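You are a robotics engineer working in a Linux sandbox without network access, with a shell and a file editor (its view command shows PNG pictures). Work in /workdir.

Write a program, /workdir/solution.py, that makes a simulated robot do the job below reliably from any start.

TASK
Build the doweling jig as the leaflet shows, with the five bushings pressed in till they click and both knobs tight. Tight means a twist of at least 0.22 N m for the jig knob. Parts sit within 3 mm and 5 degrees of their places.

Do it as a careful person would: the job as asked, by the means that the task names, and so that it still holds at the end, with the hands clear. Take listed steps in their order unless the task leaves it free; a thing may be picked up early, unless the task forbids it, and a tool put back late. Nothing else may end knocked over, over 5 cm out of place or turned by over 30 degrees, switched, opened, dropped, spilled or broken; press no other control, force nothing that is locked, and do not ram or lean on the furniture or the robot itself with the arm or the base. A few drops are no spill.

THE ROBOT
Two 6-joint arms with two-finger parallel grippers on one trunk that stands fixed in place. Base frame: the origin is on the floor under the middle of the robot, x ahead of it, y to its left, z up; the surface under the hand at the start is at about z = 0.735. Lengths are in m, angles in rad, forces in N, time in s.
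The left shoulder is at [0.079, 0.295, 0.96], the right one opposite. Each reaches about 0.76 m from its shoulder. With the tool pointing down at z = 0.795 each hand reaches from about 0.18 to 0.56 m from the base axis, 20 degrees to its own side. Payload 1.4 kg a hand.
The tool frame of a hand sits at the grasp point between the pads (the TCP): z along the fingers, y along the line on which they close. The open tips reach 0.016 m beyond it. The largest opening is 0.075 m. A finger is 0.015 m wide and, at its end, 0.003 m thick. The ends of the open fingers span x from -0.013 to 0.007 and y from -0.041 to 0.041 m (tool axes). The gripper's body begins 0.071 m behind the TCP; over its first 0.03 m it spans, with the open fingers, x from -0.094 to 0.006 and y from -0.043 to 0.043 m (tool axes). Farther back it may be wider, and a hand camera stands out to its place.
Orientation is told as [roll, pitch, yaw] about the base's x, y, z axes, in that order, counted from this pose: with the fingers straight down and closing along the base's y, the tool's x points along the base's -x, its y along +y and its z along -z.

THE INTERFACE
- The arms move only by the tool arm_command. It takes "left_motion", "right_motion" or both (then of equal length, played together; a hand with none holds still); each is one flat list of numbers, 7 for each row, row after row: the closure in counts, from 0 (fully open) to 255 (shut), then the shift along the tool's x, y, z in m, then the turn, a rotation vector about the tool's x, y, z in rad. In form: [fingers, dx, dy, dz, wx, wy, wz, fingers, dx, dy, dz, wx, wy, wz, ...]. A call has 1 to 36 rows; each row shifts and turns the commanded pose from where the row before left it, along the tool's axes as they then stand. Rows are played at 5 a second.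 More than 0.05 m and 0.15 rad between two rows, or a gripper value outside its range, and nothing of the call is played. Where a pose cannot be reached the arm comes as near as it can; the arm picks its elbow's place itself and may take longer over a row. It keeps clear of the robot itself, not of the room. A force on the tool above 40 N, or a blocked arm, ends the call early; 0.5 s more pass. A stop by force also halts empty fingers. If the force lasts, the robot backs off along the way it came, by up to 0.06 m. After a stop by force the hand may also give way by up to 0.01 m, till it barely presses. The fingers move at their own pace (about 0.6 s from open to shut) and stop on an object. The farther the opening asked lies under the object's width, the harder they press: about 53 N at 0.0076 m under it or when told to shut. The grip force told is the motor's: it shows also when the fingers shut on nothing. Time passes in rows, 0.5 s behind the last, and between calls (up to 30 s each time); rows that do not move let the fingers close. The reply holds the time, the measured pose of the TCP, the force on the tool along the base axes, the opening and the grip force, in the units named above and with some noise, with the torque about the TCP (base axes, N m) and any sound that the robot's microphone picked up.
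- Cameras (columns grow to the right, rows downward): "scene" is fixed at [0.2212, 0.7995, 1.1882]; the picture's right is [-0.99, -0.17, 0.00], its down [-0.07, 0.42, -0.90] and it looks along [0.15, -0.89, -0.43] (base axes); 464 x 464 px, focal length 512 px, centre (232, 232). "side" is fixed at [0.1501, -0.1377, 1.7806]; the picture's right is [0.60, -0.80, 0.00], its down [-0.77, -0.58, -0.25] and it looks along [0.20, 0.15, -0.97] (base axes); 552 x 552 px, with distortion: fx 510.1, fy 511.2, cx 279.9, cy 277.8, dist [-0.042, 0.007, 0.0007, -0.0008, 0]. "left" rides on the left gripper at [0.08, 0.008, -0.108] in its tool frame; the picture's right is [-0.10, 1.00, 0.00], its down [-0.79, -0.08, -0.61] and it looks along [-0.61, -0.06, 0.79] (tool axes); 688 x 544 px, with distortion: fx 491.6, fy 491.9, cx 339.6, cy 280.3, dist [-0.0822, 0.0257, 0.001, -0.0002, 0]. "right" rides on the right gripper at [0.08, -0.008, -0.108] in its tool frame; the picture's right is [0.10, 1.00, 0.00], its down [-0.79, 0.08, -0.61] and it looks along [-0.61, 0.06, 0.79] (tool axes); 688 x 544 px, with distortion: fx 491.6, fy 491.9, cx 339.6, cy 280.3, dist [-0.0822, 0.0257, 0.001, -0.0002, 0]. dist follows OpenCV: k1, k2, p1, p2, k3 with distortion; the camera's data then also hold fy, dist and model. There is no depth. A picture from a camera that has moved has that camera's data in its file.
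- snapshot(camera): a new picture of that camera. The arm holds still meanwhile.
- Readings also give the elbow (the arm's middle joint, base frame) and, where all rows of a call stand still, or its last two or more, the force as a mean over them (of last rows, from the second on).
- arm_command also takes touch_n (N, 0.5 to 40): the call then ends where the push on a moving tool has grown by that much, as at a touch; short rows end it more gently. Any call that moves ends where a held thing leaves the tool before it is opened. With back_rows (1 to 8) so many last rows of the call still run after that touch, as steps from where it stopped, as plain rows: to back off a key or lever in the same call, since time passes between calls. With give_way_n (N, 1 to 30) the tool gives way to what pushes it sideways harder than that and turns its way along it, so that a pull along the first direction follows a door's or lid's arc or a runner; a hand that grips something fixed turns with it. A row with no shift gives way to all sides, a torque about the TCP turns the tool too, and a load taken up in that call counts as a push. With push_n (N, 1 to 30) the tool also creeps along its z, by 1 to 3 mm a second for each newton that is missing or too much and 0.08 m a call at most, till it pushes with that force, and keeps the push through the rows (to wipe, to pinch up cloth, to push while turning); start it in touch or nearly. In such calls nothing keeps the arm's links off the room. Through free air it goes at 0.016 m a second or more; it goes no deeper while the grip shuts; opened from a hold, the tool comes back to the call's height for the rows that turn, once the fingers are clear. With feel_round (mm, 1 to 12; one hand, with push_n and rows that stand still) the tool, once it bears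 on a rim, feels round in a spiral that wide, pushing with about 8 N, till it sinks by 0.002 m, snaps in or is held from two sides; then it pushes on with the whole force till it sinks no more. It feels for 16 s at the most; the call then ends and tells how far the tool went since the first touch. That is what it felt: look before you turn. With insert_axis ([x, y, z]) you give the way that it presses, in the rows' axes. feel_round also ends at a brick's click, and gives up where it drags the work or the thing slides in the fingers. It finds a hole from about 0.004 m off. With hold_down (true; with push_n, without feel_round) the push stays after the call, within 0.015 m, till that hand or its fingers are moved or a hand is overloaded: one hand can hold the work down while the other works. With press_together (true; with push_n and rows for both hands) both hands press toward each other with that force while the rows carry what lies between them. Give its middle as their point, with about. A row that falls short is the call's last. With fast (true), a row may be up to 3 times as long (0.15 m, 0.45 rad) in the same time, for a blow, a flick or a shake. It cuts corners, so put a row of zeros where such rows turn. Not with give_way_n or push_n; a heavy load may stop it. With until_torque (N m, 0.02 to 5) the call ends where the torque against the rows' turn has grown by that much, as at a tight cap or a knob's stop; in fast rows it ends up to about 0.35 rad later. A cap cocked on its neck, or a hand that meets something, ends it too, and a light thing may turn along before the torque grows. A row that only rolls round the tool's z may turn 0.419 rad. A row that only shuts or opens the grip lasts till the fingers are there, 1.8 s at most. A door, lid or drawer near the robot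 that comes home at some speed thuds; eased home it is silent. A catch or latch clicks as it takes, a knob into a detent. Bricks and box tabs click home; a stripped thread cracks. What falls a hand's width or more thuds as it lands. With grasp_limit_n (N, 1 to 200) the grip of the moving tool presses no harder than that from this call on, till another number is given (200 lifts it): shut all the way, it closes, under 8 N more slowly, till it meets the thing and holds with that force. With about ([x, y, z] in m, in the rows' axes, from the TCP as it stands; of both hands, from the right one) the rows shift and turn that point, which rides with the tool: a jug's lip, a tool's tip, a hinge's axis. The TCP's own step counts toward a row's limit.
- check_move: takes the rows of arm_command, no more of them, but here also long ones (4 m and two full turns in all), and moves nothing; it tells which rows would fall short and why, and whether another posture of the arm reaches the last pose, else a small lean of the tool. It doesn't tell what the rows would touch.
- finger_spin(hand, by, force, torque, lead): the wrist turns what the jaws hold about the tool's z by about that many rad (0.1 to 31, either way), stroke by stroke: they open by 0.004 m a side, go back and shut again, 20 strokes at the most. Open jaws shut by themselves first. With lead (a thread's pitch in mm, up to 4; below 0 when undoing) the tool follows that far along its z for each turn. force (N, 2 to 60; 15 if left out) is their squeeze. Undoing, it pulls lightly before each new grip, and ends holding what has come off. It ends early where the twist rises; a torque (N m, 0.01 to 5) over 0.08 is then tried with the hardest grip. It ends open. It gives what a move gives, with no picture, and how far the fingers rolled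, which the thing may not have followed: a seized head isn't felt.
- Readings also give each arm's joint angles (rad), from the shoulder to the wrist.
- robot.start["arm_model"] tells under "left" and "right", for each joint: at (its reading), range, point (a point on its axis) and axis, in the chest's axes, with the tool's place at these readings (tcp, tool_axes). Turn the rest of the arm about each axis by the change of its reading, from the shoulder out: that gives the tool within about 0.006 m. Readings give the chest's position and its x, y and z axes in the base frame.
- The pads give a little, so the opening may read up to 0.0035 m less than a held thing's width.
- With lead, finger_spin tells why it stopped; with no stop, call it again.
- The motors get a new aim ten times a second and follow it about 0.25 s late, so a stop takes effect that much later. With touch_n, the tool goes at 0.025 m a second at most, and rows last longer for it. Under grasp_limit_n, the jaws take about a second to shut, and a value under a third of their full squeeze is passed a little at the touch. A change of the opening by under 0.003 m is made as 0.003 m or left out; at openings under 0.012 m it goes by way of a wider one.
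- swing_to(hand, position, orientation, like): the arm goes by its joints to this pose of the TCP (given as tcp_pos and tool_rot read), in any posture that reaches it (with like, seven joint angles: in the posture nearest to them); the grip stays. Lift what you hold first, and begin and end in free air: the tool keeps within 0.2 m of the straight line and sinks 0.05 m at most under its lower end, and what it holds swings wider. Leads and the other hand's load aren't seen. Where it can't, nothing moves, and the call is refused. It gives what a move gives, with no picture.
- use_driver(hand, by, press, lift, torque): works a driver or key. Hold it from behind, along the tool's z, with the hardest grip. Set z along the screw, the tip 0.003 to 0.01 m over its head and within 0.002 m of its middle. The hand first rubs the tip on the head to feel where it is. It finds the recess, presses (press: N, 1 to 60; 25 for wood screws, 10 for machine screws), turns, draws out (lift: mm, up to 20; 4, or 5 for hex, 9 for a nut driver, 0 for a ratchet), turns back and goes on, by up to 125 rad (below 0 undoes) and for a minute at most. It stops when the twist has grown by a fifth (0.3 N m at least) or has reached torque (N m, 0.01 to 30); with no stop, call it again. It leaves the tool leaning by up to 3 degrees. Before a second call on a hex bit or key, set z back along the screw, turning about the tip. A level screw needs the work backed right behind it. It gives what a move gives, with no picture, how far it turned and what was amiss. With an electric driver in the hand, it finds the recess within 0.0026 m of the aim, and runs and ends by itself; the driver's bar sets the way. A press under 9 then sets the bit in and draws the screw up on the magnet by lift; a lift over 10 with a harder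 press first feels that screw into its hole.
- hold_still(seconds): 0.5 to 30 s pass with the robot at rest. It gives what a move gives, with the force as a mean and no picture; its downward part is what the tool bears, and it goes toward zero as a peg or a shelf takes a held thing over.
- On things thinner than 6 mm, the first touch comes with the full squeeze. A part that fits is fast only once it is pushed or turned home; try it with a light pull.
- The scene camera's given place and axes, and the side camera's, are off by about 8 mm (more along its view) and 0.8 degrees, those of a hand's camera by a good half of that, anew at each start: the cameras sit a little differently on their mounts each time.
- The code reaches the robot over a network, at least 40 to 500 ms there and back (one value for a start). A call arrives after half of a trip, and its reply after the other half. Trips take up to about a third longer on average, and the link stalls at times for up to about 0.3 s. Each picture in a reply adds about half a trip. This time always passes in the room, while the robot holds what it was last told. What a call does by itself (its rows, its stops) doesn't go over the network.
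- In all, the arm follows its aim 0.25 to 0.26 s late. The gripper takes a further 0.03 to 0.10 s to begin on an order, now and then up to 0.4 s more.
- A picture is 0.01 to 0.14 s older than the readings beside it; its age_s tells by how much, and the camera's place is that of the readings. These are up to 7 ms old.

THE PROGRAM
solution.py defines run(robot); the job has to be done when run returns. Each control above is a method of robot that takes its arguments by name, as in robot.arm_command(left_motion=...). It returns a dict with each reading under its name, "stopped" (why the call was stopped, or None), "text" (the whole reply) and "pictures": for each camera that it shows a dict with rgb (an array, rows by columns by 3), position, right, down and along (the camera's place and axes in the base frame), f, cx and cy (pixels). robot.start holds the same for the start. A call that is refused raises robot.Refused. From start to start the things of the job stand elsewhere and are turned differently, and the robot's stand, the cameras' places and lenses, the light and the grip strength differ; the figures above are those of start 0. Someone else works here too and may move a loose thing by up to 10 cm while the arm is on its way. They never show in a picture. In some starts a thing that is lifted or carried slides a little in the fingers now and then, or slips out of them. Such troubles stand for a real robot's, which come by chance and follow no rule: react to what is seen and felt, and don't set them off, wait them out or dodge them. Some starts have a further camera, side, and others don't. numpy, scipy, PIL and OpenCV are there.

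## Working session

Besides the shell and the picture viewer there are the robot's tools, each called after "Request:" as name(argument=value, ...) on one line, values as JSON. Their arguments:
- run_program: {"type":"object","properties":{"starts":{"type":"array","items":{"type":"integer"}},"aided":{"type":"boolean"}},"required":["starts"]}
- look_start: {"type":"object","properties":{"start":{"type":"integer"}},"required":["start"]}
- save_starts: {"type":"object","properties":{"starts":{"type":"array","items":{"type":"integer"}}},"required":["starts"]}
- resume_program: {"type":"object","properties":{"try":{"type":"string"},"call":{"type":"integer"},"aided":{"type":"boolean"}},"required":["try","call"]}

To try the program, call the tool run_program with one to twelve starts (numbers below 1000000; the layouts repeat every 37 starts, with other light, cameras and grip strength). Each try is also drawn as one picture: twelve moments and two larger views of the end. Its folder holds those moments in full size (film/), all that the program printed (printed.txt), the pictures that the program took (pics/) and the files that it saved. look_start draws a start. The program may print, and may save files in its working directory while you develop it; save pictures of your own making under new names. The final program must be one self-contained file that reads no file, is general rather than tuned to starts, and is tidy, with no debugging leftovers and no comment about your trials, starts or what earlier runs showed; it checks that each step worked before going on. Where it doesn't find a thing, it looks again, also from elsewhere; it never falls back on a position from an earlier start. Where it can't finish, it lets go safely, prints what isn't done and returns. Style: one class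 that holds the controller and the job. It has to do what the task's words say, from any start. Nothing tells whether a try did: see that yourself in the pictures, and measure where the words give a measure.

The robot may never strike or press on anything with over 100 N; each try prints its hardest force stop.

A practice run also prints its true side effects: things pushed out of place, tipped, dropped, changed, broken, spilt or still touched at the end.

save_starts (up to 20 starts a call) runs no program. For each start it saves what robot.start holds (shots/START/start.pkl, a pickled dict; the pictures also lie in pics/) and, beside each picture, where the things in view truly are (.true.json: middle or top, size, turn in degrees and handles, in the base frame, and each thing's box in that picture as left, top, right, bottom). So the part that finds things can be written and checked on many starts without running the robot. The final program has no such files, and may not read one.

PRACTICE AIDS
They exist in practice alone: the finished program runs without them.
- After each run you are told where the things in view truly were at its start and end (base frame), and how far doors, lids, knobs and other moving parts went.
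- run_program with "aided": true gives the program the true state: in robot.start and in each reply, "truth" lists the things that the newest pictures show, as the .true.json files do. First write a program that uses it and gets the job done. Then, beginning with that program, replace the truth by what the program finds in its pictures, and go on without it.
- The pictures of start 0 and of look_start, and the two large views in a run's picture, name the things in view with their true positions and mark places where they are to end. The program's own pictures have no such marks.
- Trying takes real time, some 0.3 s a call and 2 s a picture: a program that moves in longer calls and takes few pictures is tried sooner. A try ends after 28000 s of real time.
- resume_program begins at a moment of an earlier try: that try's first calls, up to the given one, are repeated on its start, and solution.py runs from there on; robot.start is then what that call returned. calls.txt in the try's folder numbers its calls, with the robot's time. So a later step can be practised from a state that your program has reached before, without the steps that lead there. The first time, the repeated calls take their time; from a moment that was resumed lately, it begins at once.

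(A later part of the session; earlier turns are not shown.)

```bash
cd /workdir; cat dev/d_image.py dev/e_class.py
```

```text
# ---------------------------------------------------------------- pictures

TONES = np.array([[0.3, 0.5, 0.2], [0.55, -0.55, 0.0], [0.25, 0.25, -0.5]], np.float32).T
TINTS = np.array([[0.3, 0.5, 0.2], [1, -1, 0], [0, 1, -1]]).T
VIVID = np.float32([1, 5, 5])
FAINT_EDGE = 0.02


def develop(picture):
    """A view: the undistorted picture with its brightness and colour channels."""
    lens = np.array([[picture["f"], 0, picture["cx"]], [0, picture.get("fy", picture["f"]), picture["cy"]], [0, 0, 1]])
    rgb = cv2.undistort(np.ascontiguousarray(picture["rgb"]), lens, np.array(picture.get("dist", np.zeros(5)), float))
    grey = np.median(rgb[::8, ::8], (0, 1)) + 1
    tones = cv2.GaussianBlur(np.float32(rgb * (grey.mean() / grey)) @ TONES, (0, 0), 0.8)
    return Record(rgb=rgb, tones=tones, focal=np.diag(lens)[:2], centre=lens[:2, 2], fields={},
                  free=np.ones(rgb.shape[:2], np.uint8))


def project(view, camera, points):
    seen = local(camera, points)
    return seen[..., :2] / np.maximum(seen[..., 2:], 1e-3) * view.focal + view.centre


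def sample(image, pixels, blend=cv2.INTER_LINEAR):
    """The image's values at the pixels (rows by columns by 2); zero outside of it."""
    return cv2.remap(image, pixels.astype(np.float32).clip(-1e4, 1e4), None, blend)


def edge_weight(strength):
    return strength**2 / (strength**2 + FAINT_EDGE**2)


def edge_field(view, blur):
    """Sharp edges as vectors at twice the angle of their normal, spread by blur pixels. Colour counts for more than
    brightness: it tells steel from the bench, and shadows have none."""
    if not view.fields:
        gain = 0.125 * VIVID / (view.tones[..., :1] + 30)
        gx, gy = cv2.Sobel(view.tones, -1, 1, 0) * gain, cv2.Sobel(view.tones, -1, 0, 1) * gain
        field = np.dstack([(gx * gx - gy * gy).sum(2), 2 * (gx * gy).sum(2)])
        size, angle = np.linalg.norm(field, axis=2)**0.5 + 1e-6, np.arctan2(field[..., 1], field[..., 0]) / 2
        grid, step = np.dstack(np.indices(size.shape)[::-1]), np.dstack([np.cos(angle), np.sin(angle)])
        beside = np.array([sample(size, grid + away * step) for away in (-1, 1, -3, 3)])
        sharp = (size - beside[2:].min(0)).clip(0) * (size >= beside[:2].max(0))
        view.fields[0] = field * (view.free * edge_weight(sharp) / size**2)[..., None]
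    if blur not in view.fields:
        view.fields[blur] = cv2.GaussianBlur(view.fields[0], (0, 0), blur) * np.float32(3.5 * blur)
    return view.fields[blur]


def field_score(view, blur, pixels, normals):
    """For each row of pixels: how well they lie on edges that have these normals."""
    found = sample(edge_field(view, blur), pixels)
    return (found[..., 0] * (normals[:, 0]**2 - normals[:, 1]**2) + found[..., 1] * 2 * normals.prod(1)).clip(-0.2, 1).mean(-1)


def find_edges(view, pixels, normals, reach):
    """For each pixel: how far along its normal the best edge within reach lies, and that edge's weight."""
    steps = np.arange(-reach - 1, reach + 1.1, 0.5)
    across = pixels[:, None] + steps[:, None] * normals[:, None]
    profile = sum(sample(view.tones, across + k * (normals[:, ::-1] * (-1, 1))[:, None]) for k in (-1.3, 0, 1.3)) / 3
    slope = np.linalg.norm(profile[:, 2:] - profile[:, :-2], axis=2)
    before, middle, after, steps = slope[:, :-2], slope[:, 1:-1], slope[:, 2:], steps[2:-2]
    weight = edge_weight(middle / (profile[:, 2:-2, 0] + 30)) * ((middle >= before) & (middle > after))
    best = np.arange(len(pixels)), (weight * middle**0.3 * np.exp(-0.5 * (steps / reach)**2)).argmax(1)
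    bend = np.minimum(before[best] - 2 * middle[best] + after[best], -1e-6)
    return steps[best[1]] + np.clip(0.25 * (before[best] - after[best]) / bend, -0.3, 0.3), weight[best]


def pixel_motion(view, camera, points):
    """How the pixels of points in the base frame move (n x 2 x 6) with a motion (v, w) of these points."""
    seen = local(camera, points)
    slope = np.concatenate([np.tile(np.eye(2), (len(seen), 1, 1)), -(seen[:, :2] / seen[:, 2:])[..., None]], 2)
    slope = slope * (view.focal / seen[:, 2:])[..., None] @ camera[:3, :3].T
    return np.concatenate([slope, np.cross(points[:, None], slope)], 2)


def trace(view, camera, frame, points, tangents):
    """Edge points of a frame: their places in the base frame, their pixels and their normals in the picture."""
    points = place(frame, points)
    pixels = project(view, camera, points)
    along = project(view, camera, points + 1e-5 * tangents @ frame[:3, :3].T) - pixels
    return points, pixels, along[:, ::-1] * (-1, 1) / (np.linalg.norm(along, axis=1, keepdims=True) + 1e-15)


def in_view(view, pixels):
    return sample(view.free, pixels[None], cv2.INTER_NEAREST)[0] > 0


def paint_out(free, pixels, rim):
    hull = cv2.convexHull(pixels.clip(-5000, 5000).round().astype(np.int32))
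    cv2.fillConvexPoly(free, hull, 0)
    cv2.polylines(free, [hull], True, 0, rim)


def best_shift(view, pixels, normals, modes, random):
    """Anneals the amounts of the modes (n x 2 x k, pixels for one sigma each) that best lay the points on edges."""
    size = np.sqrt((modes**2).sum(1).mean(0)) + 1e-9
    blur = max([1] + [b for b in (2, 4, 8) if b < 0.5 * size.max()])
    tries, spread = np.zeros((1, len(size))), np.full(len(size), 1.3)
    while True:
        for count in 1200, 400:
            parents = tries[random.integers(len(tries), size=count)]
            tries = np.vstack([tries, parents + spread * random.standard_normal(parents.shape)])
            score = field_score(view, blur, pixels + np.einsum("nik,tk->tni", modes, tries, optimize=True), normals)
            tries = tries[np.argsort(0.004 * (tries**2).sum(1) - score)[:30]]
            spread = np.minimum(0.7 * blur / size, 0.7)
        if blur == 1:
            return tries[0]
        blur //= 2


# A map of the bench from above, in cells of 2.5 mm.
CELL = 2.5 * MM
BENCH = np.dstack(np.meshgrid(np.arange(0.11, 0.86, CELL), np.arange(-0.74, 0.48, CELL), indexing="ij"))


def bench_at(height):
    return np.dstack([BENCH, np.full(BENCH.shape[:2], TABLE + height)])


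def footprint_peaks(values, known, size, yaws, count):
    """The best places (score, x, y, yaw) for a rectangle that is high in the map and low all around."""
    half = int((np.hypot(*size) / 2 + 0.022) / CELL)
    cells = np.dstack(np.mgrid[-half:half + 1, -half:half + 1]) * CELL
    best, best_yaw = np.full(values.shape, -9.0), np.zeros(values.shape)
    for yaw in yaws:
        gap = (abs(cells @ rot_z(yaw)[:2, :2]) - np.array(size) / 2).max(2)
        inner, outer = gap < 0, (gap > 0.007) & (gap < 0.02)
        kernel = (inner / inner.sum() - outer / outer.sum()).astype(np.float32)
        score = cv2.filter2D(((values - 0.3) * known).astype(np.float32), -1, kernel, borderType=cv2.BORDER_CONSTANT)
        best, best_yaw = np.maximum(best, score), np.where(score > best, yaw, best_yaw)
    peaks = np.argwhere(best >= cv2.dilate(best, np.ones((9, 9))))
    return sorted(((best[i, j], *BENCH[i, j], best_yaw[i, j]) for i, j in peaks if best[i, j] > 0.1), reverse=True)[:count]


def blobs(bench, wanted):
    """The spots (x, y, 0) in the wanted part of the map where something small lies on plain bench, best first."""
    radius = np.hypot(*np.mgrid[-20:21, -20:21]) * CELL

    def mean(values, window):
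        total, count = (cv2.filter2D(np.float32(layer * bench.known), -1, window / window.sum()) for layer in (values, 1))
        return total / (count + 0.1)

    def lone(values, size, near, far):
        plain = np.maximum(bench.edgy, bench.solid) < 0.25
        return mean(values, np.exp(-(radius / size)**4)) * mean(plain, (radius > near) & (radius < far)).clip(0)**0.5

    score = np.maximum(lone(0.2 * bench.solid + 0.8 * bench.edgy, 0.014, 0.022, 0.035), 0.8 * lone(bench.solid, 0.02, 0.036, 0.05))
    peaks = np.argwhere((score >= cv2.dilate(score, np.ones((11, 11)))) & (score > 0.2) & wanted)
    return [np.r_[BENCH[i, j], 0] for i, j in sorted(peaks, key=lambda peak: -score[tuple(peak)])]


def leaflet_in(bench, behind):
    """The frame of the leaflet, which leans back from a long pale edge beyond this x, or None."""
    cells, best = np.dstack(np.mgrid[-45:46, -100:101]) * CELL, (0.3, None)
    for yaw in np.arange(-24, 25, 1.5) * DEG:
        back, along = np.moveaxis(cells @ rot_z(yaw)[:2, :2], 2, 0)
        sheet = (back > 0) & (back < 0.015) & (abs(along) < 0.21)
        around = (back > -0.02) & (back < 0.015) & (abs(along) < 0.24) & ~sheet
        score = cv2.filter2D(np.float32(bench.pale), -1, sheet / sheet.sum() - around / around.sum(), borderType=cv2.BORDER_CONSTANT)
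        score *= BENCH[..., 0] > behind
        if score.max() > best[0]:
            foot = pose((*BENCH[np.unravel_index(score.argmax(), score.shape)], TABLE), rot_z(yaw) @ rot_y(25 * DEG))
            best = score.max(), foot @ pose((0.046, 0, 0))
    return best[1]


def new_part(kind, frame=None, parent=None):
    """A thing on the bench. Its frame counts from its parent: the base frame (None), a hand or the bed."""
    return Record(identity=object(), kind=kind, shape=SHAPES.get(kind), frame=frame, parent=parent, slot=None)


def on_bench(shift, turn):
    """The spread of a pose that is free only along the bench."""
    return np.array([shift, shift, 0.4 * MM, 0.1 * DEG, 0.1 * DEG, turn])


class Mishap(Exception):
    """A step that did not work."""


class Lost(Mishap):
    """A part is no longer where it was believed to be."""

    def __init__(self, part, message):
        super().__init__(message)
        self.part = part


class JigBuilder:
    """The controller and the job."""

    def __init__(self, robot):
        self.robot, self.reading = robot, robot.start
        self.random = np.random.default_rng(0)
        self.parts, self.closure = [], dict.fromkeys(HANDS, 0)
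        self.command = {hand: self.read_tool(hand) for hand in HANDS}
        self.calibration = {hand: CALIBRATION_MEAN.copy() for hand in HANDS}
        self.slots = dict(zip(HANDS, np.arange(2 * TRUNK.stop).reshape(2, -1)))
        self.doubt = np.diag(np.tile(CALIBRATION_SPREAD**2, 2)) + np.tile(np.diag(SHARED_SPREAD**2), (2, 2))
        self.play_taken_at = {hand: self.joints(hand) for hand in HANDS}
        self.bed, self.tied = self.add(new_part("bed", pose((0, 0, TABLE))), on_bench(0.1, 0.5)), set()
        self.seats, self.shunned, self.heard = seats(), [], ""
        self.surveys, self.bench_area, self.carried = 0, None, None
        self.mount = {}
        for hand in HANDS:
            picture = robot.start["pictures"][hand]
            axes = Rotation.from_matrix(np.c_[picture["right"], picture["down"], picture["along"]]).as_matrix()
            self.mount[hand] = inverse(self.read_tool(hand)) @ pose(picture["position"], axes)

    # ------------------------------------------------------------ what is believed

    def read_tool(self, hand):
        roll, pitch, yaw = self.reading[hand + "_tool_rot"]
        return pose(self.reading[hand + "_tcp_pos"], rot_z(yaw) @ rot_y(pitch) @ rot_x(roll) @ DOWN)

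    def joints(self, hand):
        return solve_joints(hand, self.read_tool(hand))

    def trunk(self, hand):
        return twisted(CHEST, self.calibration[hand][TRUNK]) @ inverse(CHEST)

    def true_chain(self, hand, joints):
        return chain(hand, joints + error_basis(hand, joints) @ self.calibration[hand], self.trunk(hand))

    def joints_for(self, hand, tool):
        """The joint readings at which the tool truly has this pose."""
        joints = solve_joints(hand, inverse(self.trunk(hand)) @ tool)
        return joints - error_basis(hand, joints) @ self.calibration[hand]

    def tool(self, hand):
        """Where the tool truly is, as far as it is known."""
        return self.true_chain(hand, self.joints(hand))[0]

    def camera_on(self, hand):
        return twisted(self.mount[hand], self.calibration[hand][MOUNT])

    def camera(self, view):
        return self.true_chain(view.hand, view.joints)[0] @ self.camera_on(view.hand)

    def origin(self, part, view=None):
        """The frame that the part's own counts from."""
        if part.parent is None:
            return np.eye(4)
        if part.parent is self.bed:
            return self.bed.frame
        return self.true_chain(view.hand, view.joints)[0] if view and view.hand == part.parent else self.tool(part.parent)

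    def where(self, part, view=None):
        return self.origin(part, view) @ part.frame

    def add(self, part, spread):
        part.slot = len(self.doubt) + np.arange(6)
        self.doubt = np.pad(self.doubt, (0, 6))
        self.parts.append(part)
        self.forget(part, spread)
        return part

    def loose(self, kind):
        """The known parts of this kind that have no seat yet."""
        return [part for part in self.parts if part.kind == kind and all(seat.part is not part for seat in self.seats)]

    def lacking(self, kind):
        """How many parts of this kind are still to be found."""
        return max(sum(seat.kind == kind for seat in self.seats), 1) - sum(part.kind == kind for part in self.parts)

    def forget(self, part, spread):
        """Starts the part's pose anew, with this spread of its shifts and turns."""
        self.doubt[part.slot] = self.doubt[:, part.slot] = 0
        self.loosen(part, spread)

    def loosen(self, part, spread):
        self.doubt[part.slot, part.slot] += np.square(spread)

    def renew_play(self, hand, joints):
        """The farther the joints have gone, the less their last play says about the present one."""
        kept = 0.8 * np.exp(-abs(joints - self.play_taken_at[hand]).max() / 0.15)
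        slot = self.slots[hand][PLAY]
        self.play_taken_at[hand] = joints
        self.calibration[hand][PLAY] *= kept
        self.doubt[slot] *= kept
        self.doubt[:, slot] *= kept
        self.doubt[slot, slot] += (1 - kept**2) * JOINT_PLAY**2

    def influence(self, view, part):
        """How the part moves (v, w) before the camera with each unknown."""
        hand, slot = view.hand, self.slots[view.hand]
        tool, points, directions = self.true_chain(hand, view.joints)
        out = np.zeros((6, len(self.doubt)))
        if part.parent != hand:
            out[:, slot] = -np.c_[np.cross(points, directions), directions].T @ error_basis(hand, view.joints)
            out[:, slot[TRUNK]] = -screws(CHEST[:3, 3], np.eye(3))
        out[:, slot[MOUNT]] = -screws(place(tool, self.camera_on(hand)[:3, 3]), tool[:3, :3])
        if part.slot is not None:
            out[:, part.slot] = screws(self.where(part, view)[:3, 3], self.origin(part, view)[:3, :3])
        if part.parent is self.bed:
            out[:, self.bed.slot] = screws(self.bed.frame[:3, 3], np.eye(3))
        return out

    def belief(self):
        return dict(self.calibration), [part.frame for part in self.parts]

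    def believe(self, belief, change):
        for hand in HANDS:
            self.calibration[hand] = belief[0][hand] + change[self.slots[hand]]
        for part, frame in zip(self.parts, belief[1]):
            part.frame = twisted(frame, change[part.slot])

    def memory(self):
        return deepcopy((self.belief(), self.doubt, self.play_taken_at))

    def recall(self, memory):
        belief, self.doubt, self.play_taken_at = deepcopy(memory)
        self.believe(belief, np.zeros(len(self.doubt)))

    # ------------------------------------------------------------ seeing

    def make_view(self, hand, picture):
        view = develop(picture)
        view.hand, view.joints, view.width = hand, self.joints(hand), self.reading[hand + "_gripper_width"]
        return view

    def mask_gripper(self, view, fingers=True):
        camera = self.camera_on(view.hand)
        view.free[:], view.fields = 0, {}
        view.free[6:-6, 6:-6] = 1
        body = np.array([[x, y, z] for x, z in ((8, -52), (8, -95), (-70, -66)) for y in (-90, 90)]) * MM
        for corners in [body] + [finger_corners(view.width, side) for side in (-1, 1) if fingers]:
            paint_out(view.free, project(view, camera, corners), 9)

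    def visible_edges(self, view, part):
        """The part's edge points and tangents that nothing known hides, in its own frame, and their share of all."""
        if part.kind == "fingers":
            return *finger_edges(view.width), 1.0
        camera, frame = self.camera(view), self.where(part, view)
        eye = camera[:3, 3]
        step = max(norm(eye - frame[:3, 3]), 0.15) / (70 if RADIUS[part.kind] > 0.05 else 180)
        points, tangents = edges_from(part.shape, local(frame, eye), step)
        spots = place(frame, points)
        shown = in_view(view, project(view, camera, spots))
        shown[shown] = ~self.hidden(spots[shown], eye, view, part)
        return points[shown], tangents[shown], shown.mean()

    def hidden(self, spots, eye, view, but=None):
        """Which of the spots lie behind the robot's plinth or a known thing."""
        behind = crossed(PLINTH, spots, eye, 3 * MM)
        if len(spots):
            middle = spots.mean(0)
            sight, size = eye - middle, np.linalg.norm(spots - middle, axis=1).max()
            for other in self.parts:
                there = self.where(other, view)
                away = there[:3, 3] - middle
                away -= sight * np.clip(away @ sight / (sight @ sight), 0, 1)
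                if other is not but and away @ away < (size + RADIUS[other.kind])**2:
                    behind |= crossed(other.shape, local(there, spots), local(there, eye))
        return behind

    def sight(self, view, part, needed=0.4):
        """Fits the part to the picture's edges and, if enough of them are there, takes in what that tells
        of the part and of the arm. Returns the share of its edges that were found."""
        before, change = self.belief(), np.zeros(len(self.doubt))
        *edges, _ = self.visible_edges(view, part)
        if len(edges[0]) < 15:
            return 0.0
        camera, influence = self.camera(view), self.influence(view, part)
        spots, pixels, normals = trace(view, camera, self.where(part, view), *edges)
        motion = pixel_motion(view, camera, spots)
        whiten = np.linalg.cholesky(np.einsum("nik,nil->kl", motion, motion) / len(spots) + 1e-6 * np.eye(6)).T
        sizes, shapes = np.linalg.eigh(whiten @ influence @ self.doubt @ influence.T @ whiten.T)
        if sizes[-1] > 1:
            shapes, sizes = shapes[:, sizes > 0.1], np.sqrt(sizes[sizes > 0.1])
            amounts = best_shift(view, pixels, normals, motion @ np.linalg.solve(whiten, shapes * sizes), self.random)
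            change = self.doubt @ influence.T @ whiten.T @ shapes @ (amounts / sizes)
        for reach in 4, 3, 3, 2, 2:
            self.believe(before, change)
            if reach != 2:
                *edges, _ = self.visible_edges(view, part)
            if len(edges[0]) < 15:
                share = 0.0
                break
            camera, influence = self.camera(view), self.influence(view, part)
            spots, pixels, normals = trace(view, camera, self.where(part, view), *edges)
            offset, weight = find_edges(view, pixels, normals, reach)
            share = float((weight * np.exp(-0.5 * (offset / 1.2)**2)).mean())
            weight = weight / (1 + (3 * offset / reach)**2) * 4 * min(1, 40 / len(offset))
            slope = np.einsum("ni,nik->nk", normals, pixel_motion(view, camera, spots))
            firmness, lever = slope.T @ (slope * weight[:, None]), self.doubt @ influence.T
            gain = lever @ np.linalg.inv(np.eye(6) + firmness @ influence @ lever)
            change = gain @ (slope.T @ (weight * offset) + firmness @ influence @ change)
        self.believe(before, change * (share >= needed))
        if share >= needed:
            self.doubt -= gain @ firmness @ lever.T
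            self.doubt = (self.doubt + self.doubt.T) / 2
        return share

    def nudge(self, view, part, frame):
        """Takes in that the view shows the part roughly at this frame."""
        now, lever = self.where(part, view), self.doubt @ self.influence(view, part).T
        basis = screws(now[:3, 3], np.eye(3))
        rough = basis @ np.diag(np.repeat([6 * MM, 3 * DEG], 3)**2) @ basis.T
        gain = lever @ np.linalg.inv(self.influence(view, part) @ lever + rough)
        self.believe(self.belief(), gain @ basis @ twist_between(now, frame))
        self.doubt = self.doubt - gain @ lever.T

    def take_in(self, view):
        """Readies a new view; open fingers in it tell how the camera sits."""
        self.renew_play(view.hand, view.joints)
        if view.width > OPEN - 2 * MM and self.doubt[self.slots[view.hand][6], self.slots[view.hand][6]] > (0.3 * MM)**2:
            self.mask_gripper(view, fingers=False)
            self.sight(view, new_part("fingers", np.eye(4), view.hand))
        self.mask_gripper(view)
```

```bash
cd /workdir; cat dev/f_find.py dev/g_move.py
```

```text
    # ------------------------------------------------------------ finding things

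    def unexplained(self, view, but=()):
        """The pixels that show neither the gripper nor a known thing."""
        camera, free = self.camera(view), view.free.copy()
        for part in self.parts:
            for solid in part.shape[:1 + 4 * (part is self.bed) + 2 * (part.kind in HEADS)] * (part not in but):
                corners = place(self.where(part, view), corners_of(solid))
                if local(camera, corners)[:, 2].min() > 0.02:
                    paint_out(free, project(view, camera, corners), 7)
        return free

    def bench_map(self, views, height, but=()):
        """Seen from above: how much the bench at this height looks like wood or any solid thing, how pale and how rich
        in edges it is, and where that is known. Things already found are left out."""
        points = bench_at(height)
        total = np.zeros((*points.shape[:2], 5), np.float32)
        for view in views:
            camera = self.camera(view)
            free = view.unexplained = self.unexplained(view, but)
            pixels, away = project(view, camera, points), camera[:3, 3] - points
            distance = np.linalg.norm(away, axis=2)
            weight = sample(free, pixels, cv2.INTER_NEAREST) * (away[..., 2] > 0.5 * distance) * away[..., 2] / distance**3
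            weight[weight > 0] *= ~crossed(PLINTH, points[weight > 0], camera[:3, 3], 5 * MM)
            if weight.any():
                colour = np.log(sample(cv2.blur(view.rgb, (3, 3)), pixels) + np.float32(10))
                warmth, light = colour[..., 0] - colour[..., 2], colour[..., 1]
                warmth -= np.percentile(warmth[weight > 0], 15)
                light -= np.median(light[(weight > 0) & (warmth < 0.04)])
                edges = sample(cv2.GaussianBlur(np.linalg.norm(edge_field(view, 0), axis=2)**2, (0, 0), 3), pixels)
                layers = np.dstack([(warmth - 0.07) / 0.08, (light - 0.18) / 0.1, (-light - 0.25) / 0.2, 7 * edges, np.ones_like(light)])
                total += weight[..., None] * layers.clip(0, 1)
        warm, pale, dark, edgy = (total[..., :4] / (total[..., 4:] + 1e-9)).transpose(2, 0, 1)
        return Record(wood=np.maximum(warm, pale), solid=np.maximum(warm, dark), pale=pale, edgy=edgy, known=total[..., 4] > 0)

    def bed_guesses(self, view):
        """The frames at which the bed may lie, by the patches of wood in a view."""
        bench = self.bench_map([view], 0.02, but=self.parts)
        peaks = footprint_peaks(bench.wood, bench.known, (0.285, 0.115), np.arange(0, np.pi, 4 * DEG), 2)
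        frames = [pose((x, y, TABLE), rot_z(turn)) for _, x, y, yaw in peaks for turn in (yaw, yaw + np.pi)]
        return [frame for frame in frames + [self.bed.frame] if frame[:3, 0] @ self.bed.frame[:3, 0] > 0.5] if self.tied else frames

    def find_bed(self, views):
        """Finds the bed, and which way round it lies, in the views of one hand, whose own errors may still be unknown.
        Of the guesses that fit one view it keeps the one that the others bear out best."""
        def fit(view):
            self.renew_play(view.hand, view.joints)
            return self.sight(view, self.bed, 0.5), len(self.visible_edges(view, self.bed)[0])

        before, guesses, best = self.memory(), [], (0.68, None)
        for view, frame in [(view, frame) for view in views for frame in self.bed_guesses(view)]:
            self.bed.frame = self.bed.frame if self.tied else frame
            self.nudge(view, self.bed, frame)
            guesses.append((fit(view), view, self.memory()))
            self.recall(before)
        for first, seen_in, memory in sorted(guesses, key=lambda guess: -guess[0][0] * guess[0][1] / (guess[0][1] + 15))[:5]:
            self.recall(memory)
            shares, counts = np.transpose([first] + [fit(view) for view in views if view is not seen_in])
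            if shares @ counts / (counts.sum() + 40) > best[0]:
                best = shares @ counts / (counts.sum() + 40), self.memory()
        self.recall(best[1] or before)
        if best[1]:
            self.tied.add(views[0].hand)

    def best_views(self, views, spot, count=3):
        """The views that show this spot of the bench best."""
        around = spot + 0.014 * np.array([[0, 0, 0], [1, 0, 0], [-1, 0, 0], [0, 1, 0], [0, -1, 0]])
        rated = []
        for view in views:
            camera = self.camera(view)
            eye = camera[:3, 3]
            shown = in_view(view, project(view, camera, around))
            shown[shown] = ~self.hidden(around[shown], eye, view)
            if shown.sum() >= 3:
                rated.append((shown.mean()**2 * (eye[2] - spot[2])**0.5 / norm(eye - spot)**1.5, len(rated), view))
        return [view for rating, _, view in sorted(rated, reverse=True)[:count] if rating > 0.45 * max(rated)[0]]

    def match(self, views, kind, frames, reach, together=True):
        """Shifts each frame along the bench, by up to reach, to where its edges fit best: (score, frame), best first."""
        shifts, found = np.mgrid[-7:8, -7:8].reshape(2, -1).T * reach / 7, []
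        for frame in frames:
            scores, total = [np.zeros(len(shifts))], 20
            for view in views:
                (*edges, shown), camera = self.visible_edges(view, new_part(kind, frame)), self.camera(view)
                if len(edges[0]) >= 15:
                    spots, pixels, normals = trace(view, camera, frame, *edges)
                    moved = pixels + np.einsum("nik,tk->tni", pixel_motion(view, camera, spots)[..., :2], shifts)
                    blur = 3 if reach / 7 * view.focal[0] / norm(camera[:3, 3] - frame[:3, 3]) > 2.4 else 1.5 if together else 1
                    scores.append(field_score(view, blur, moved, normals) * len(spots))
                    total += len(spots) * (1 if kind in FOOTPRINTS else max(1, 0.8 / shown))
            score = np.sum(scores, 0)
            found.append(((score.max() if together else np.max(scores, 1).sum()) / total, shifted(frame, np.r_[shifts[score.argmax()], 0])))
        return sorted(found, key=lambda pair: -pair[0])

    def surroundings(self, view, kind, frame):
        """How many stray edges lie just around the thing, how much better it stands out from the bench than its
        border does, and its colour against the bench: lightness, redness and yellowness, as logs of ratios."""
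        camera = self.camera(view)
        eye, outside = local(frame, camera[:3, 3]), np.ones_like(view.free)
        for solid in SHAPES[kind]:
            if solid.kind != "ring":
                paint_out(outside, project(view, camera, place(frame, corners_of(solid))), 1)
        scale = view.focal[0] / norm(eye)
        x, y, width, height = cv2.boundingRect(1 - outside)
        box = np.s_[max(y - 45, 0):y + height + 45, max(x - 45, 0):x + width + 45]
        out, inward = (cv2.distanceTransform(mask, cv2.DIST_L2, 3) for mask in (outside[box], 1 - outside[box]))
        free, colour = view.unexplained[box] > 0, np.log(cv2.blur(view.rgb[box], (3, 3)) + 8.0) @ TINTS
        own, border = free & (inward > 0.8 * MM * scale), free & (out > 1.5 + MM * scale) & (out < 1.5 + 5 * MM * scale)
        ground = colour[free & (out > 8 * MM * scale) & (out < 45)]
        if min(own.sum(), border.sum(), len(ground)) < 10:
            return np.full(5, np.nan)
        colour -= np.median(ground[ground[:, 1] + ground[:, 2] <= np.median(ground[:, 1] + ground[:, 2])], 0)
        odd = np.minimum(np.linalg.norm(colour / (0.6, 0.035, 0.045), axis=2), 1)
        stray = (np.linalg.norm(edge_field(view, 0)[box][border], axis=1)**4).sum() / ((out > 0) & (out < 1.2)).sum()
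        return np.r_[stray, odd[own].mean() - odd[border].mean(), np.median(colour[own], 0)]

    def identify(self, views, kind, frames, reach):
        """The likeliest place of a thing of this kind that lies about like one of the frames: its score and frame."""
        best = Record(score=-1.0, kind=kind, frame=frames[0])
        coarse = self.match(views, kind, frames, reach)
        for score, frame in coarse[:6]:
            if score > max(0.12, coarse[0][0] - 0.15):
                turns = np.linspace(-6, 6, 5) * DEG * np.sqrt(min(1, 0.03 / RADIUS[kind])) if len(frames) > 1 else [0]
                score, frame = self.match(views, kind, [twisted(frame, np.r_[np.zeros(5), turn]) for turn in turns], 2.5 * MM, False)[0]
                looks = np.array([self.surroundings(view, kind, frame) for view in views])
                if np.isfinite(looks).any() and not self.taken(frame):
                    looks = np.nanmean(looks, 0)
                    low, high = np.reshape(COLOURS[kind], (3, 2)).T
                    off_colour = np.maximum(np.maximum(low - looks[2:], looks[2:] - high), 0) @ (0.4, 1.5, 1.2)
                    total = score * (1 + 1.4 * looks[1]) - 0.22 * looks[0] - off_colour
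                    if total > best.score:
                        best = Record(score=total, kind=kind, frame=frame, feat=np.r_[score,0,off_colour,looks])
        return best

    def best_sightings(self, views, spot, kinds, ways=1):
        """For each kind and way to rest: how well it explains what these views show at a spot. Best first."""
        views = self.best_views(views, spot + (TABLE + 0.01) * UP)
        found = [self.identify(views, kind, laid_out(way, spot), 0.014 + 0.005 * (RADIUS[kind] > 0.035))
                 for kind in kinds for way in RESTS[kind][:ways]]
        return sorted(found, key=lambda sighting: -sighting.score)

    def taken(self, frame):
        """Whether a known thing is already there."""
        spot = place(frame, [(0, 0, 2 * MM)])
        return any(distance_to(part.shape, local(self.where(part), spot))[0] < 6 * MM for part in self.parts)

    def accept(self, views, sighting):
        """Takes the sighted thing into what is believed."""
        part = self.add(new_part(sighting.kind, sighting.frame), on_bench(2 * MM, 0.1 * MM / RADIUS[sighting.kind] * 12))
        for view in self.best_views(views, sighting.frame[:3, 3] + 0.02 * UP, 3 + 5 * (part.kind in FOOTPRINTS)):
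            self.renew_play(view.hand, view.joints)
            self.sight(view, part, 0.55)
        for view in views:
            view.unexplained = self.unexplained(view)

    def find_large(self, views):
        """Finds the long parts and the holder."""
        bench = self.bench_map(views, 0.012)
        for kind in filter(self.lacking, FOOTPRINTS):
            found = [self.identify(self.best_views(views, np.array([x, y, TABLE + 0.02])), kind,
                                   [pose((x, y, TABLE), rot_z(yaw + turn * DEG)) for turn in range(-6, 7, 2)], 0.011)
                     for _, x, y, yaw in footprint_peaks(bench.wood, bench.known, FOOTPRINTS[kind], np.arange(0, np.pi, 4 * DEG), 4)]
            best = max(found, key=lambda sighting: sighting.score, default=None)
            if best and best.score > LIKELY:
                self.accept(views, best)

    def find_small(self, views, ways=1, count=60, looks=8):
        """Finds the small parts that are lacking; goes for a close look at those that the views leave in doubt."""
        def kinds():
            return [kind for kind in RESTS if kind not in FOOTPRINTS and self.lacking(kind)]

        bench = self.bench_map(views, 0.008)
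        wanted = (abs(BENCH - self.bed.frame[:2, 3]) < (0.4, 0.56)).all(2) & (BENCH[..., 0] < 0.78)
        doubtful = []
        for rank, spot in enumerate(blobs(bench, wanted)[:count]):
            for best in self.best_sightings(views, spot, kinds(), ways)[:1]:
                if best.score > SURE:
                    self.accept(views, best)
                elif best.score > 0.2:
                    doubtful.append((best.score - 0.004 * rank, best.frame))
        for _, frame in sorted(doubtful, key=lambda pair: -pair[0]):
            if looks and kinds() and not self.taken(frame):
                looks -= 1
                for view in self.look_at(frame[:3, 3], 0.1):
                    best = self.best_sightings([view], frame[:3, 3] * (1, 1, 0), kinds(), ways)[0]
                    if best.score > LIKELY:
                        self.accept([view], best)

    def survey(self, ways=1):
        """Looks over the whole bench with both hands, each time from somewhat other places."""
        offset, views = SURVEY_OFFSETS[self.surveys % len(SURVEY_OFFSETS)], []
        for hand in HANDS:
            self.set_jaws(hand, OPEN)
            if self.surveys:
                self.park(hand)
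        self.surveys += 1
        for lookouts in zip(*LOOKOUTS.values()):
            aims = {hand: within_range(hand, pose(np.add(at[:3], offset), rot_z(at[4]) @ rot_y(at[3]) @ DOWN))
                    for hand, at in zip(HANDS, lookouts)}
            self.play({hand: self.rows(hand, [aim], straight=False) for hand, aim in aims.items()}, rest=2)
            views += [self.look(hand) for hand in HANDS]
        for hand in HANDS[::-1]:
            self.find_bed([view for view in views if view.hand == hand])
        views = [view for view in views if view.hand in self.tied]
        if views:
            leaflet = leaflet_in(self.bench_map(views, 0), self.bed.frame[0, 3] + 0.12)
            if leaflet is not None and self.lacking("leaflet"):
                self.add(new_part("leaflet", leaflet), np.zeros(6))
            self.find_large(views)
            self.find_small(views, ways)

    # ------------------------------------------------------------ moving

    def call(self, control, **arguments):
        try:
            self.reading = getattr(self.robot, control)(**arguments)
        except self.robot.Refused as refusal:
            raise Mishap(f"a move was refused ({refusal})") from refusal
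        self.heard += "".join(line for line in self.reading["text"].splitlines() if line.startswith("heard"))
        return self.reading["stopped"]

    def as_read(self, hand, tool):
        """What the tool reads when it truly has this pose."""
        return chain(hand, self.joints_for(hand, tool))[0]

    def loaded(self, hand, tool, point, force):
        """The joints to command so that the soft arm, held at this pose, presses down on a point with this force."""
        joints = self.joints_for(hand, tool)
        _, points, directions = self.true_chain(hand, joints)
        return joints - force * np.cross(directions, point - points)[:, 2] / STIFFNESS

    def rows(self, hand, aims, step=0.045, straight=True, fast=False):
        """Rows that lead the hand's command through these poses, straight or by its joints."""
        here, rows = self.command[hand], []
        for aim in aims:
            start, whole, joints = here, twist_between(here, aim), solve_joints(hand, np.array([here, aim]))
            longest = np.array([step, 0.148]) * (2.2 if fast else 1)
            count = int(max(np.linalg.norm(whole.reshape(2, 3), axis=1) / longest)) + 1
            while True:
                way = [start] + [twisted(start, whole * share) if straight else chain(hand, (1 - share, share) @ joints)[0]
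                                 for share in np.arange(1, count) / count] + [aim]
                steps = np.array([twist_between(np.eye(4), inverse(a) @ b) for a, b in zip(way, way[1:])])
                if (np.linalg.norm(steps.reshape(-1, 2, 3), axis=2) < longest * (1.08, 1)).all():
                    break
                count, straight = count + 1, straight or count > 80
            here, rows = aim, rows + steps.tolist()
        return rows

    def play(self, rows, rest=1, **options):
        """Plays rows ({hand: rows}) and a few still ones behind them. Returns why it stopped early, or None."""
        count = max(map(len, rows.values())) + rest
        for first in range(0, count, 36):
            batch = {hand: np.array((own + [[0.0] * 6] * count)[:count][first:first + 36]) for hand, own in rows.items()}
            motions = {hand + "_motion": np.insert(own, 0, self.closure[hand], 1).ravel().tolist() for hand, own in batch.items()}
            stopped = self.call("arm_command", **motions, **options)
            for hand, own in batch.items():
                for row in own:
                    self.command[hand] = self.command[hand] @ pose(row[:3], rot(row[3:]))
                if stopped or "out of reach" in self.reading["text"]:
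                    self.command[hand] = self.read_tool(hand)
            if stopped and self.carried and "left the tool" in stopped:
                raise Lost(self.carried.part, f"the {self.carried.part.kind} slipped out")
            if stopped:
                return stopped

    def steer(self, hand, aims, step=0.015, rest=1, leads=(-np.inf, np.inf)):
        """Moves the command on by as much as the tool has to go to pass through these true poses,
        but keeps its lead over the tool within bounds."""
        here = self.read_tool(hand)
        aims = [twisted(here, np.clip(self.lead(hand) + twist_between(here, self.as_read(hand, aim)), *leads)) for aim in aims]
        return self.play({hand: self.rows(hand, aims, step)}, rest)

    def lead(self, hand):
        """How far the command is shifted and turned beyond the tool; the soft arm pushes in proportion."""
        return twist_between(self.read_tool(hand), self.command[hand])

    def relax(self, hand):
        """Takes the command back to where the tool is."""
        self.play({hand: self.rows(hand, [self.read_tool(hand)], 0.02)})

    def look(self, hand):
        view = self.make_view(hand, self.robot.snapshot(camera=hand)["pictures"][hand])
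        self.take_in(view)
        view.unexplained = self.unexplained(view)
        return view

    def set_jaws(self, hand, width):
        self.closure[hand] = float(np.clip(255 * (1 - width / OPEN), 0, 255))

    def work_jaws(self, hand, width):
        self.set_jaws(hand, width)
        self.play({hand: []}, rest=2)
        return self.reading[hand + "_gripper_width"]

    def lifted(self, hand, tool, points, height):
        """A pose in reach, about above this one, at which all the hand's points are so high over the bench."""
        raised = shifted(tool, UP * max(TABLE + height - place(tool, points)[:, 2].min(), 0))
        inward = (shoulder(hand) - tool[:3, 3]) * (1, 1, 0)
        tries = np.array([shifted(raised, inward / norm(inward) * pull) for pull in (0, 0.02, 0.05, 0.08, -0.03, 0.12, -0.07, 0.16)])
        return tries[np.argmax(np.minimum(self.margin(hand, tries), 0.05))]

    def travel(self, hand, goal):
        """Takes the hand and what it holds through free air to this pose."""
        held = self.held_by(hand)
        points, slack = gripper_points(max(self.reading[hand + "_gripper_width"], OPEN * (1 - self.closure[hand] / 255)))
        for part in held:
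            body = np.vstack([outline(part.shape, eye, 0.008)[0] for eye in (UP, -UP)])
            points, slack = np.vstack([points, place(part.frame, body)]), np.r_[slack, np.full(len(body), 2 * MM)]
        start, best = self.tool(hand), None
        for height in 0, 0.08, 0.14, 0.18, 0.23:
            stops = [self.lifted(hand, end, points, height) for end in (start, goal) if height] + [goal]
            postures = [self.joints(hand)] + [self.joints_for(hand, stop) for stop in stops]
            way = np.array([self.true_chain(hand, joints)[0] for a, b in zip(postures, postures[1:])
                            for joints in np.linspace(a, b, 2 + int(abs(b - a).max() / 0.04))])
            swept = points @ way[:, :3, :3].swapaxes(1, 2) + way[:, None, :3, 3]
            room = self.room(swept, slack, held)
            needed = np.min([room[end] + np.linalg.norm((swept - swept[end]) * (0.7, 0.7, 0.1), axis=2).min(1) for end in (0, -1)], 0)
            spare = min((room - np.minimum(needed, 0.028)).min() + 3 * MM, 0)
            if best is None or spare > best[0]:
                best = spare, stops
            if spare == 0:
                break
        stops = [stop for stop, last in zip(best[1], [start] + best[1]) if stop is goal or norm(twist_between(last, stop)) > 5 * MM]
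        if self.play({hand: self.rows(hand, np.repeat([self.as_read(hand, stop) for stop in stops], 2, 0), straight=False)}, rest=0):
            raise Mishap(f"the {hand} arm was stopped on its way")
        if norm(self.lead(hand)[:3]) > 0.025:
            self.command[hand] = self.read_tool(hand)

    def settle(self, hand, aim, across, along, points=((0, 0, 0.01),), tries=5):
        """Works the soft arm up to this pose, till these points of the tool's frame are near enough across and along
        the vertical. Returns the miss that is left, in multiples of what was allowed."""
        for left in range(tries, -1, -1):
            miss = place(self.tool(hand), points) - place(aim, points)
            miss = max(np.hypot(miss[:, 0], miss[:, 1]).max() / across, abs(miss[:, 2]).max() / along)
            if miss < 1 or not left or norm(self.lead(hand)[:3]) > 0.025:
                return miss
            self.steer(hand, [aim])

    def park(self, hand):
        """Takes the hand out of the way."""
        parked = pose((0.24, 0.42 * SIDE[hand], 0.99), rot_z(0.5 * SIDE[hand]) @ DOWN)
        if norm(self.tool(hand)[:3, 3] - parked[:3, 3]) > 0.04:
            self.travel(hand, parked)

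    def go_to(self, hand, goal):
        self.park(HANDS[hand == "left"])
        self.travel(hand, goal)

    def look_at(self, spot, distance):
        """Points a hand at the spot from about this far and takes a view, if any pose allows it."""
        tools = np.concatenate([facing(spot, ALL_ROUND, range(-45, 31, 15)) @ pose((0, 0, -away)) for away in (distance, distance + 0.04)])
        options = []
        for hand in HANDS:
            eyes = (tools @ self.mount[hand])[:, :3, 3]
            steep = (eyes - spot)[:, 2] / np.linalg.norm(eyes - spot, axis=1)
            way = abs(solve_joints(hand, tools) - self.joints(hand)).max(1)
            costs = self.rate(hand, tools, OPEN, None, 0.02) + 4 * (1 - steep) + 0.15 * way + 8 * np.linalg.norm(eyes - spot, axis=1)
            options += [(costs[index], hand, index, eyes[index]) for index in np.flatnonzero(np.isfinite(costs))]
        around = spot + 0.012 * np.array([[1, 0, 0.5], [-1, 0, 0.5], [0, 1, 0.5], [0, -1, 0.5]])
        options = [(cost + self.hidden(around, eye, None).sum(), hand, index) for cost, hand, index, eye in sorted(options)[:60]]
        if not options:
            return []
        _, hand, index = min(options)
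        self.set_jaws(hand, OPEN)
        self.go_to(hand, tools[index])
        self.play({hand: []}, rest=1)
        return [self.look(hand)]
```

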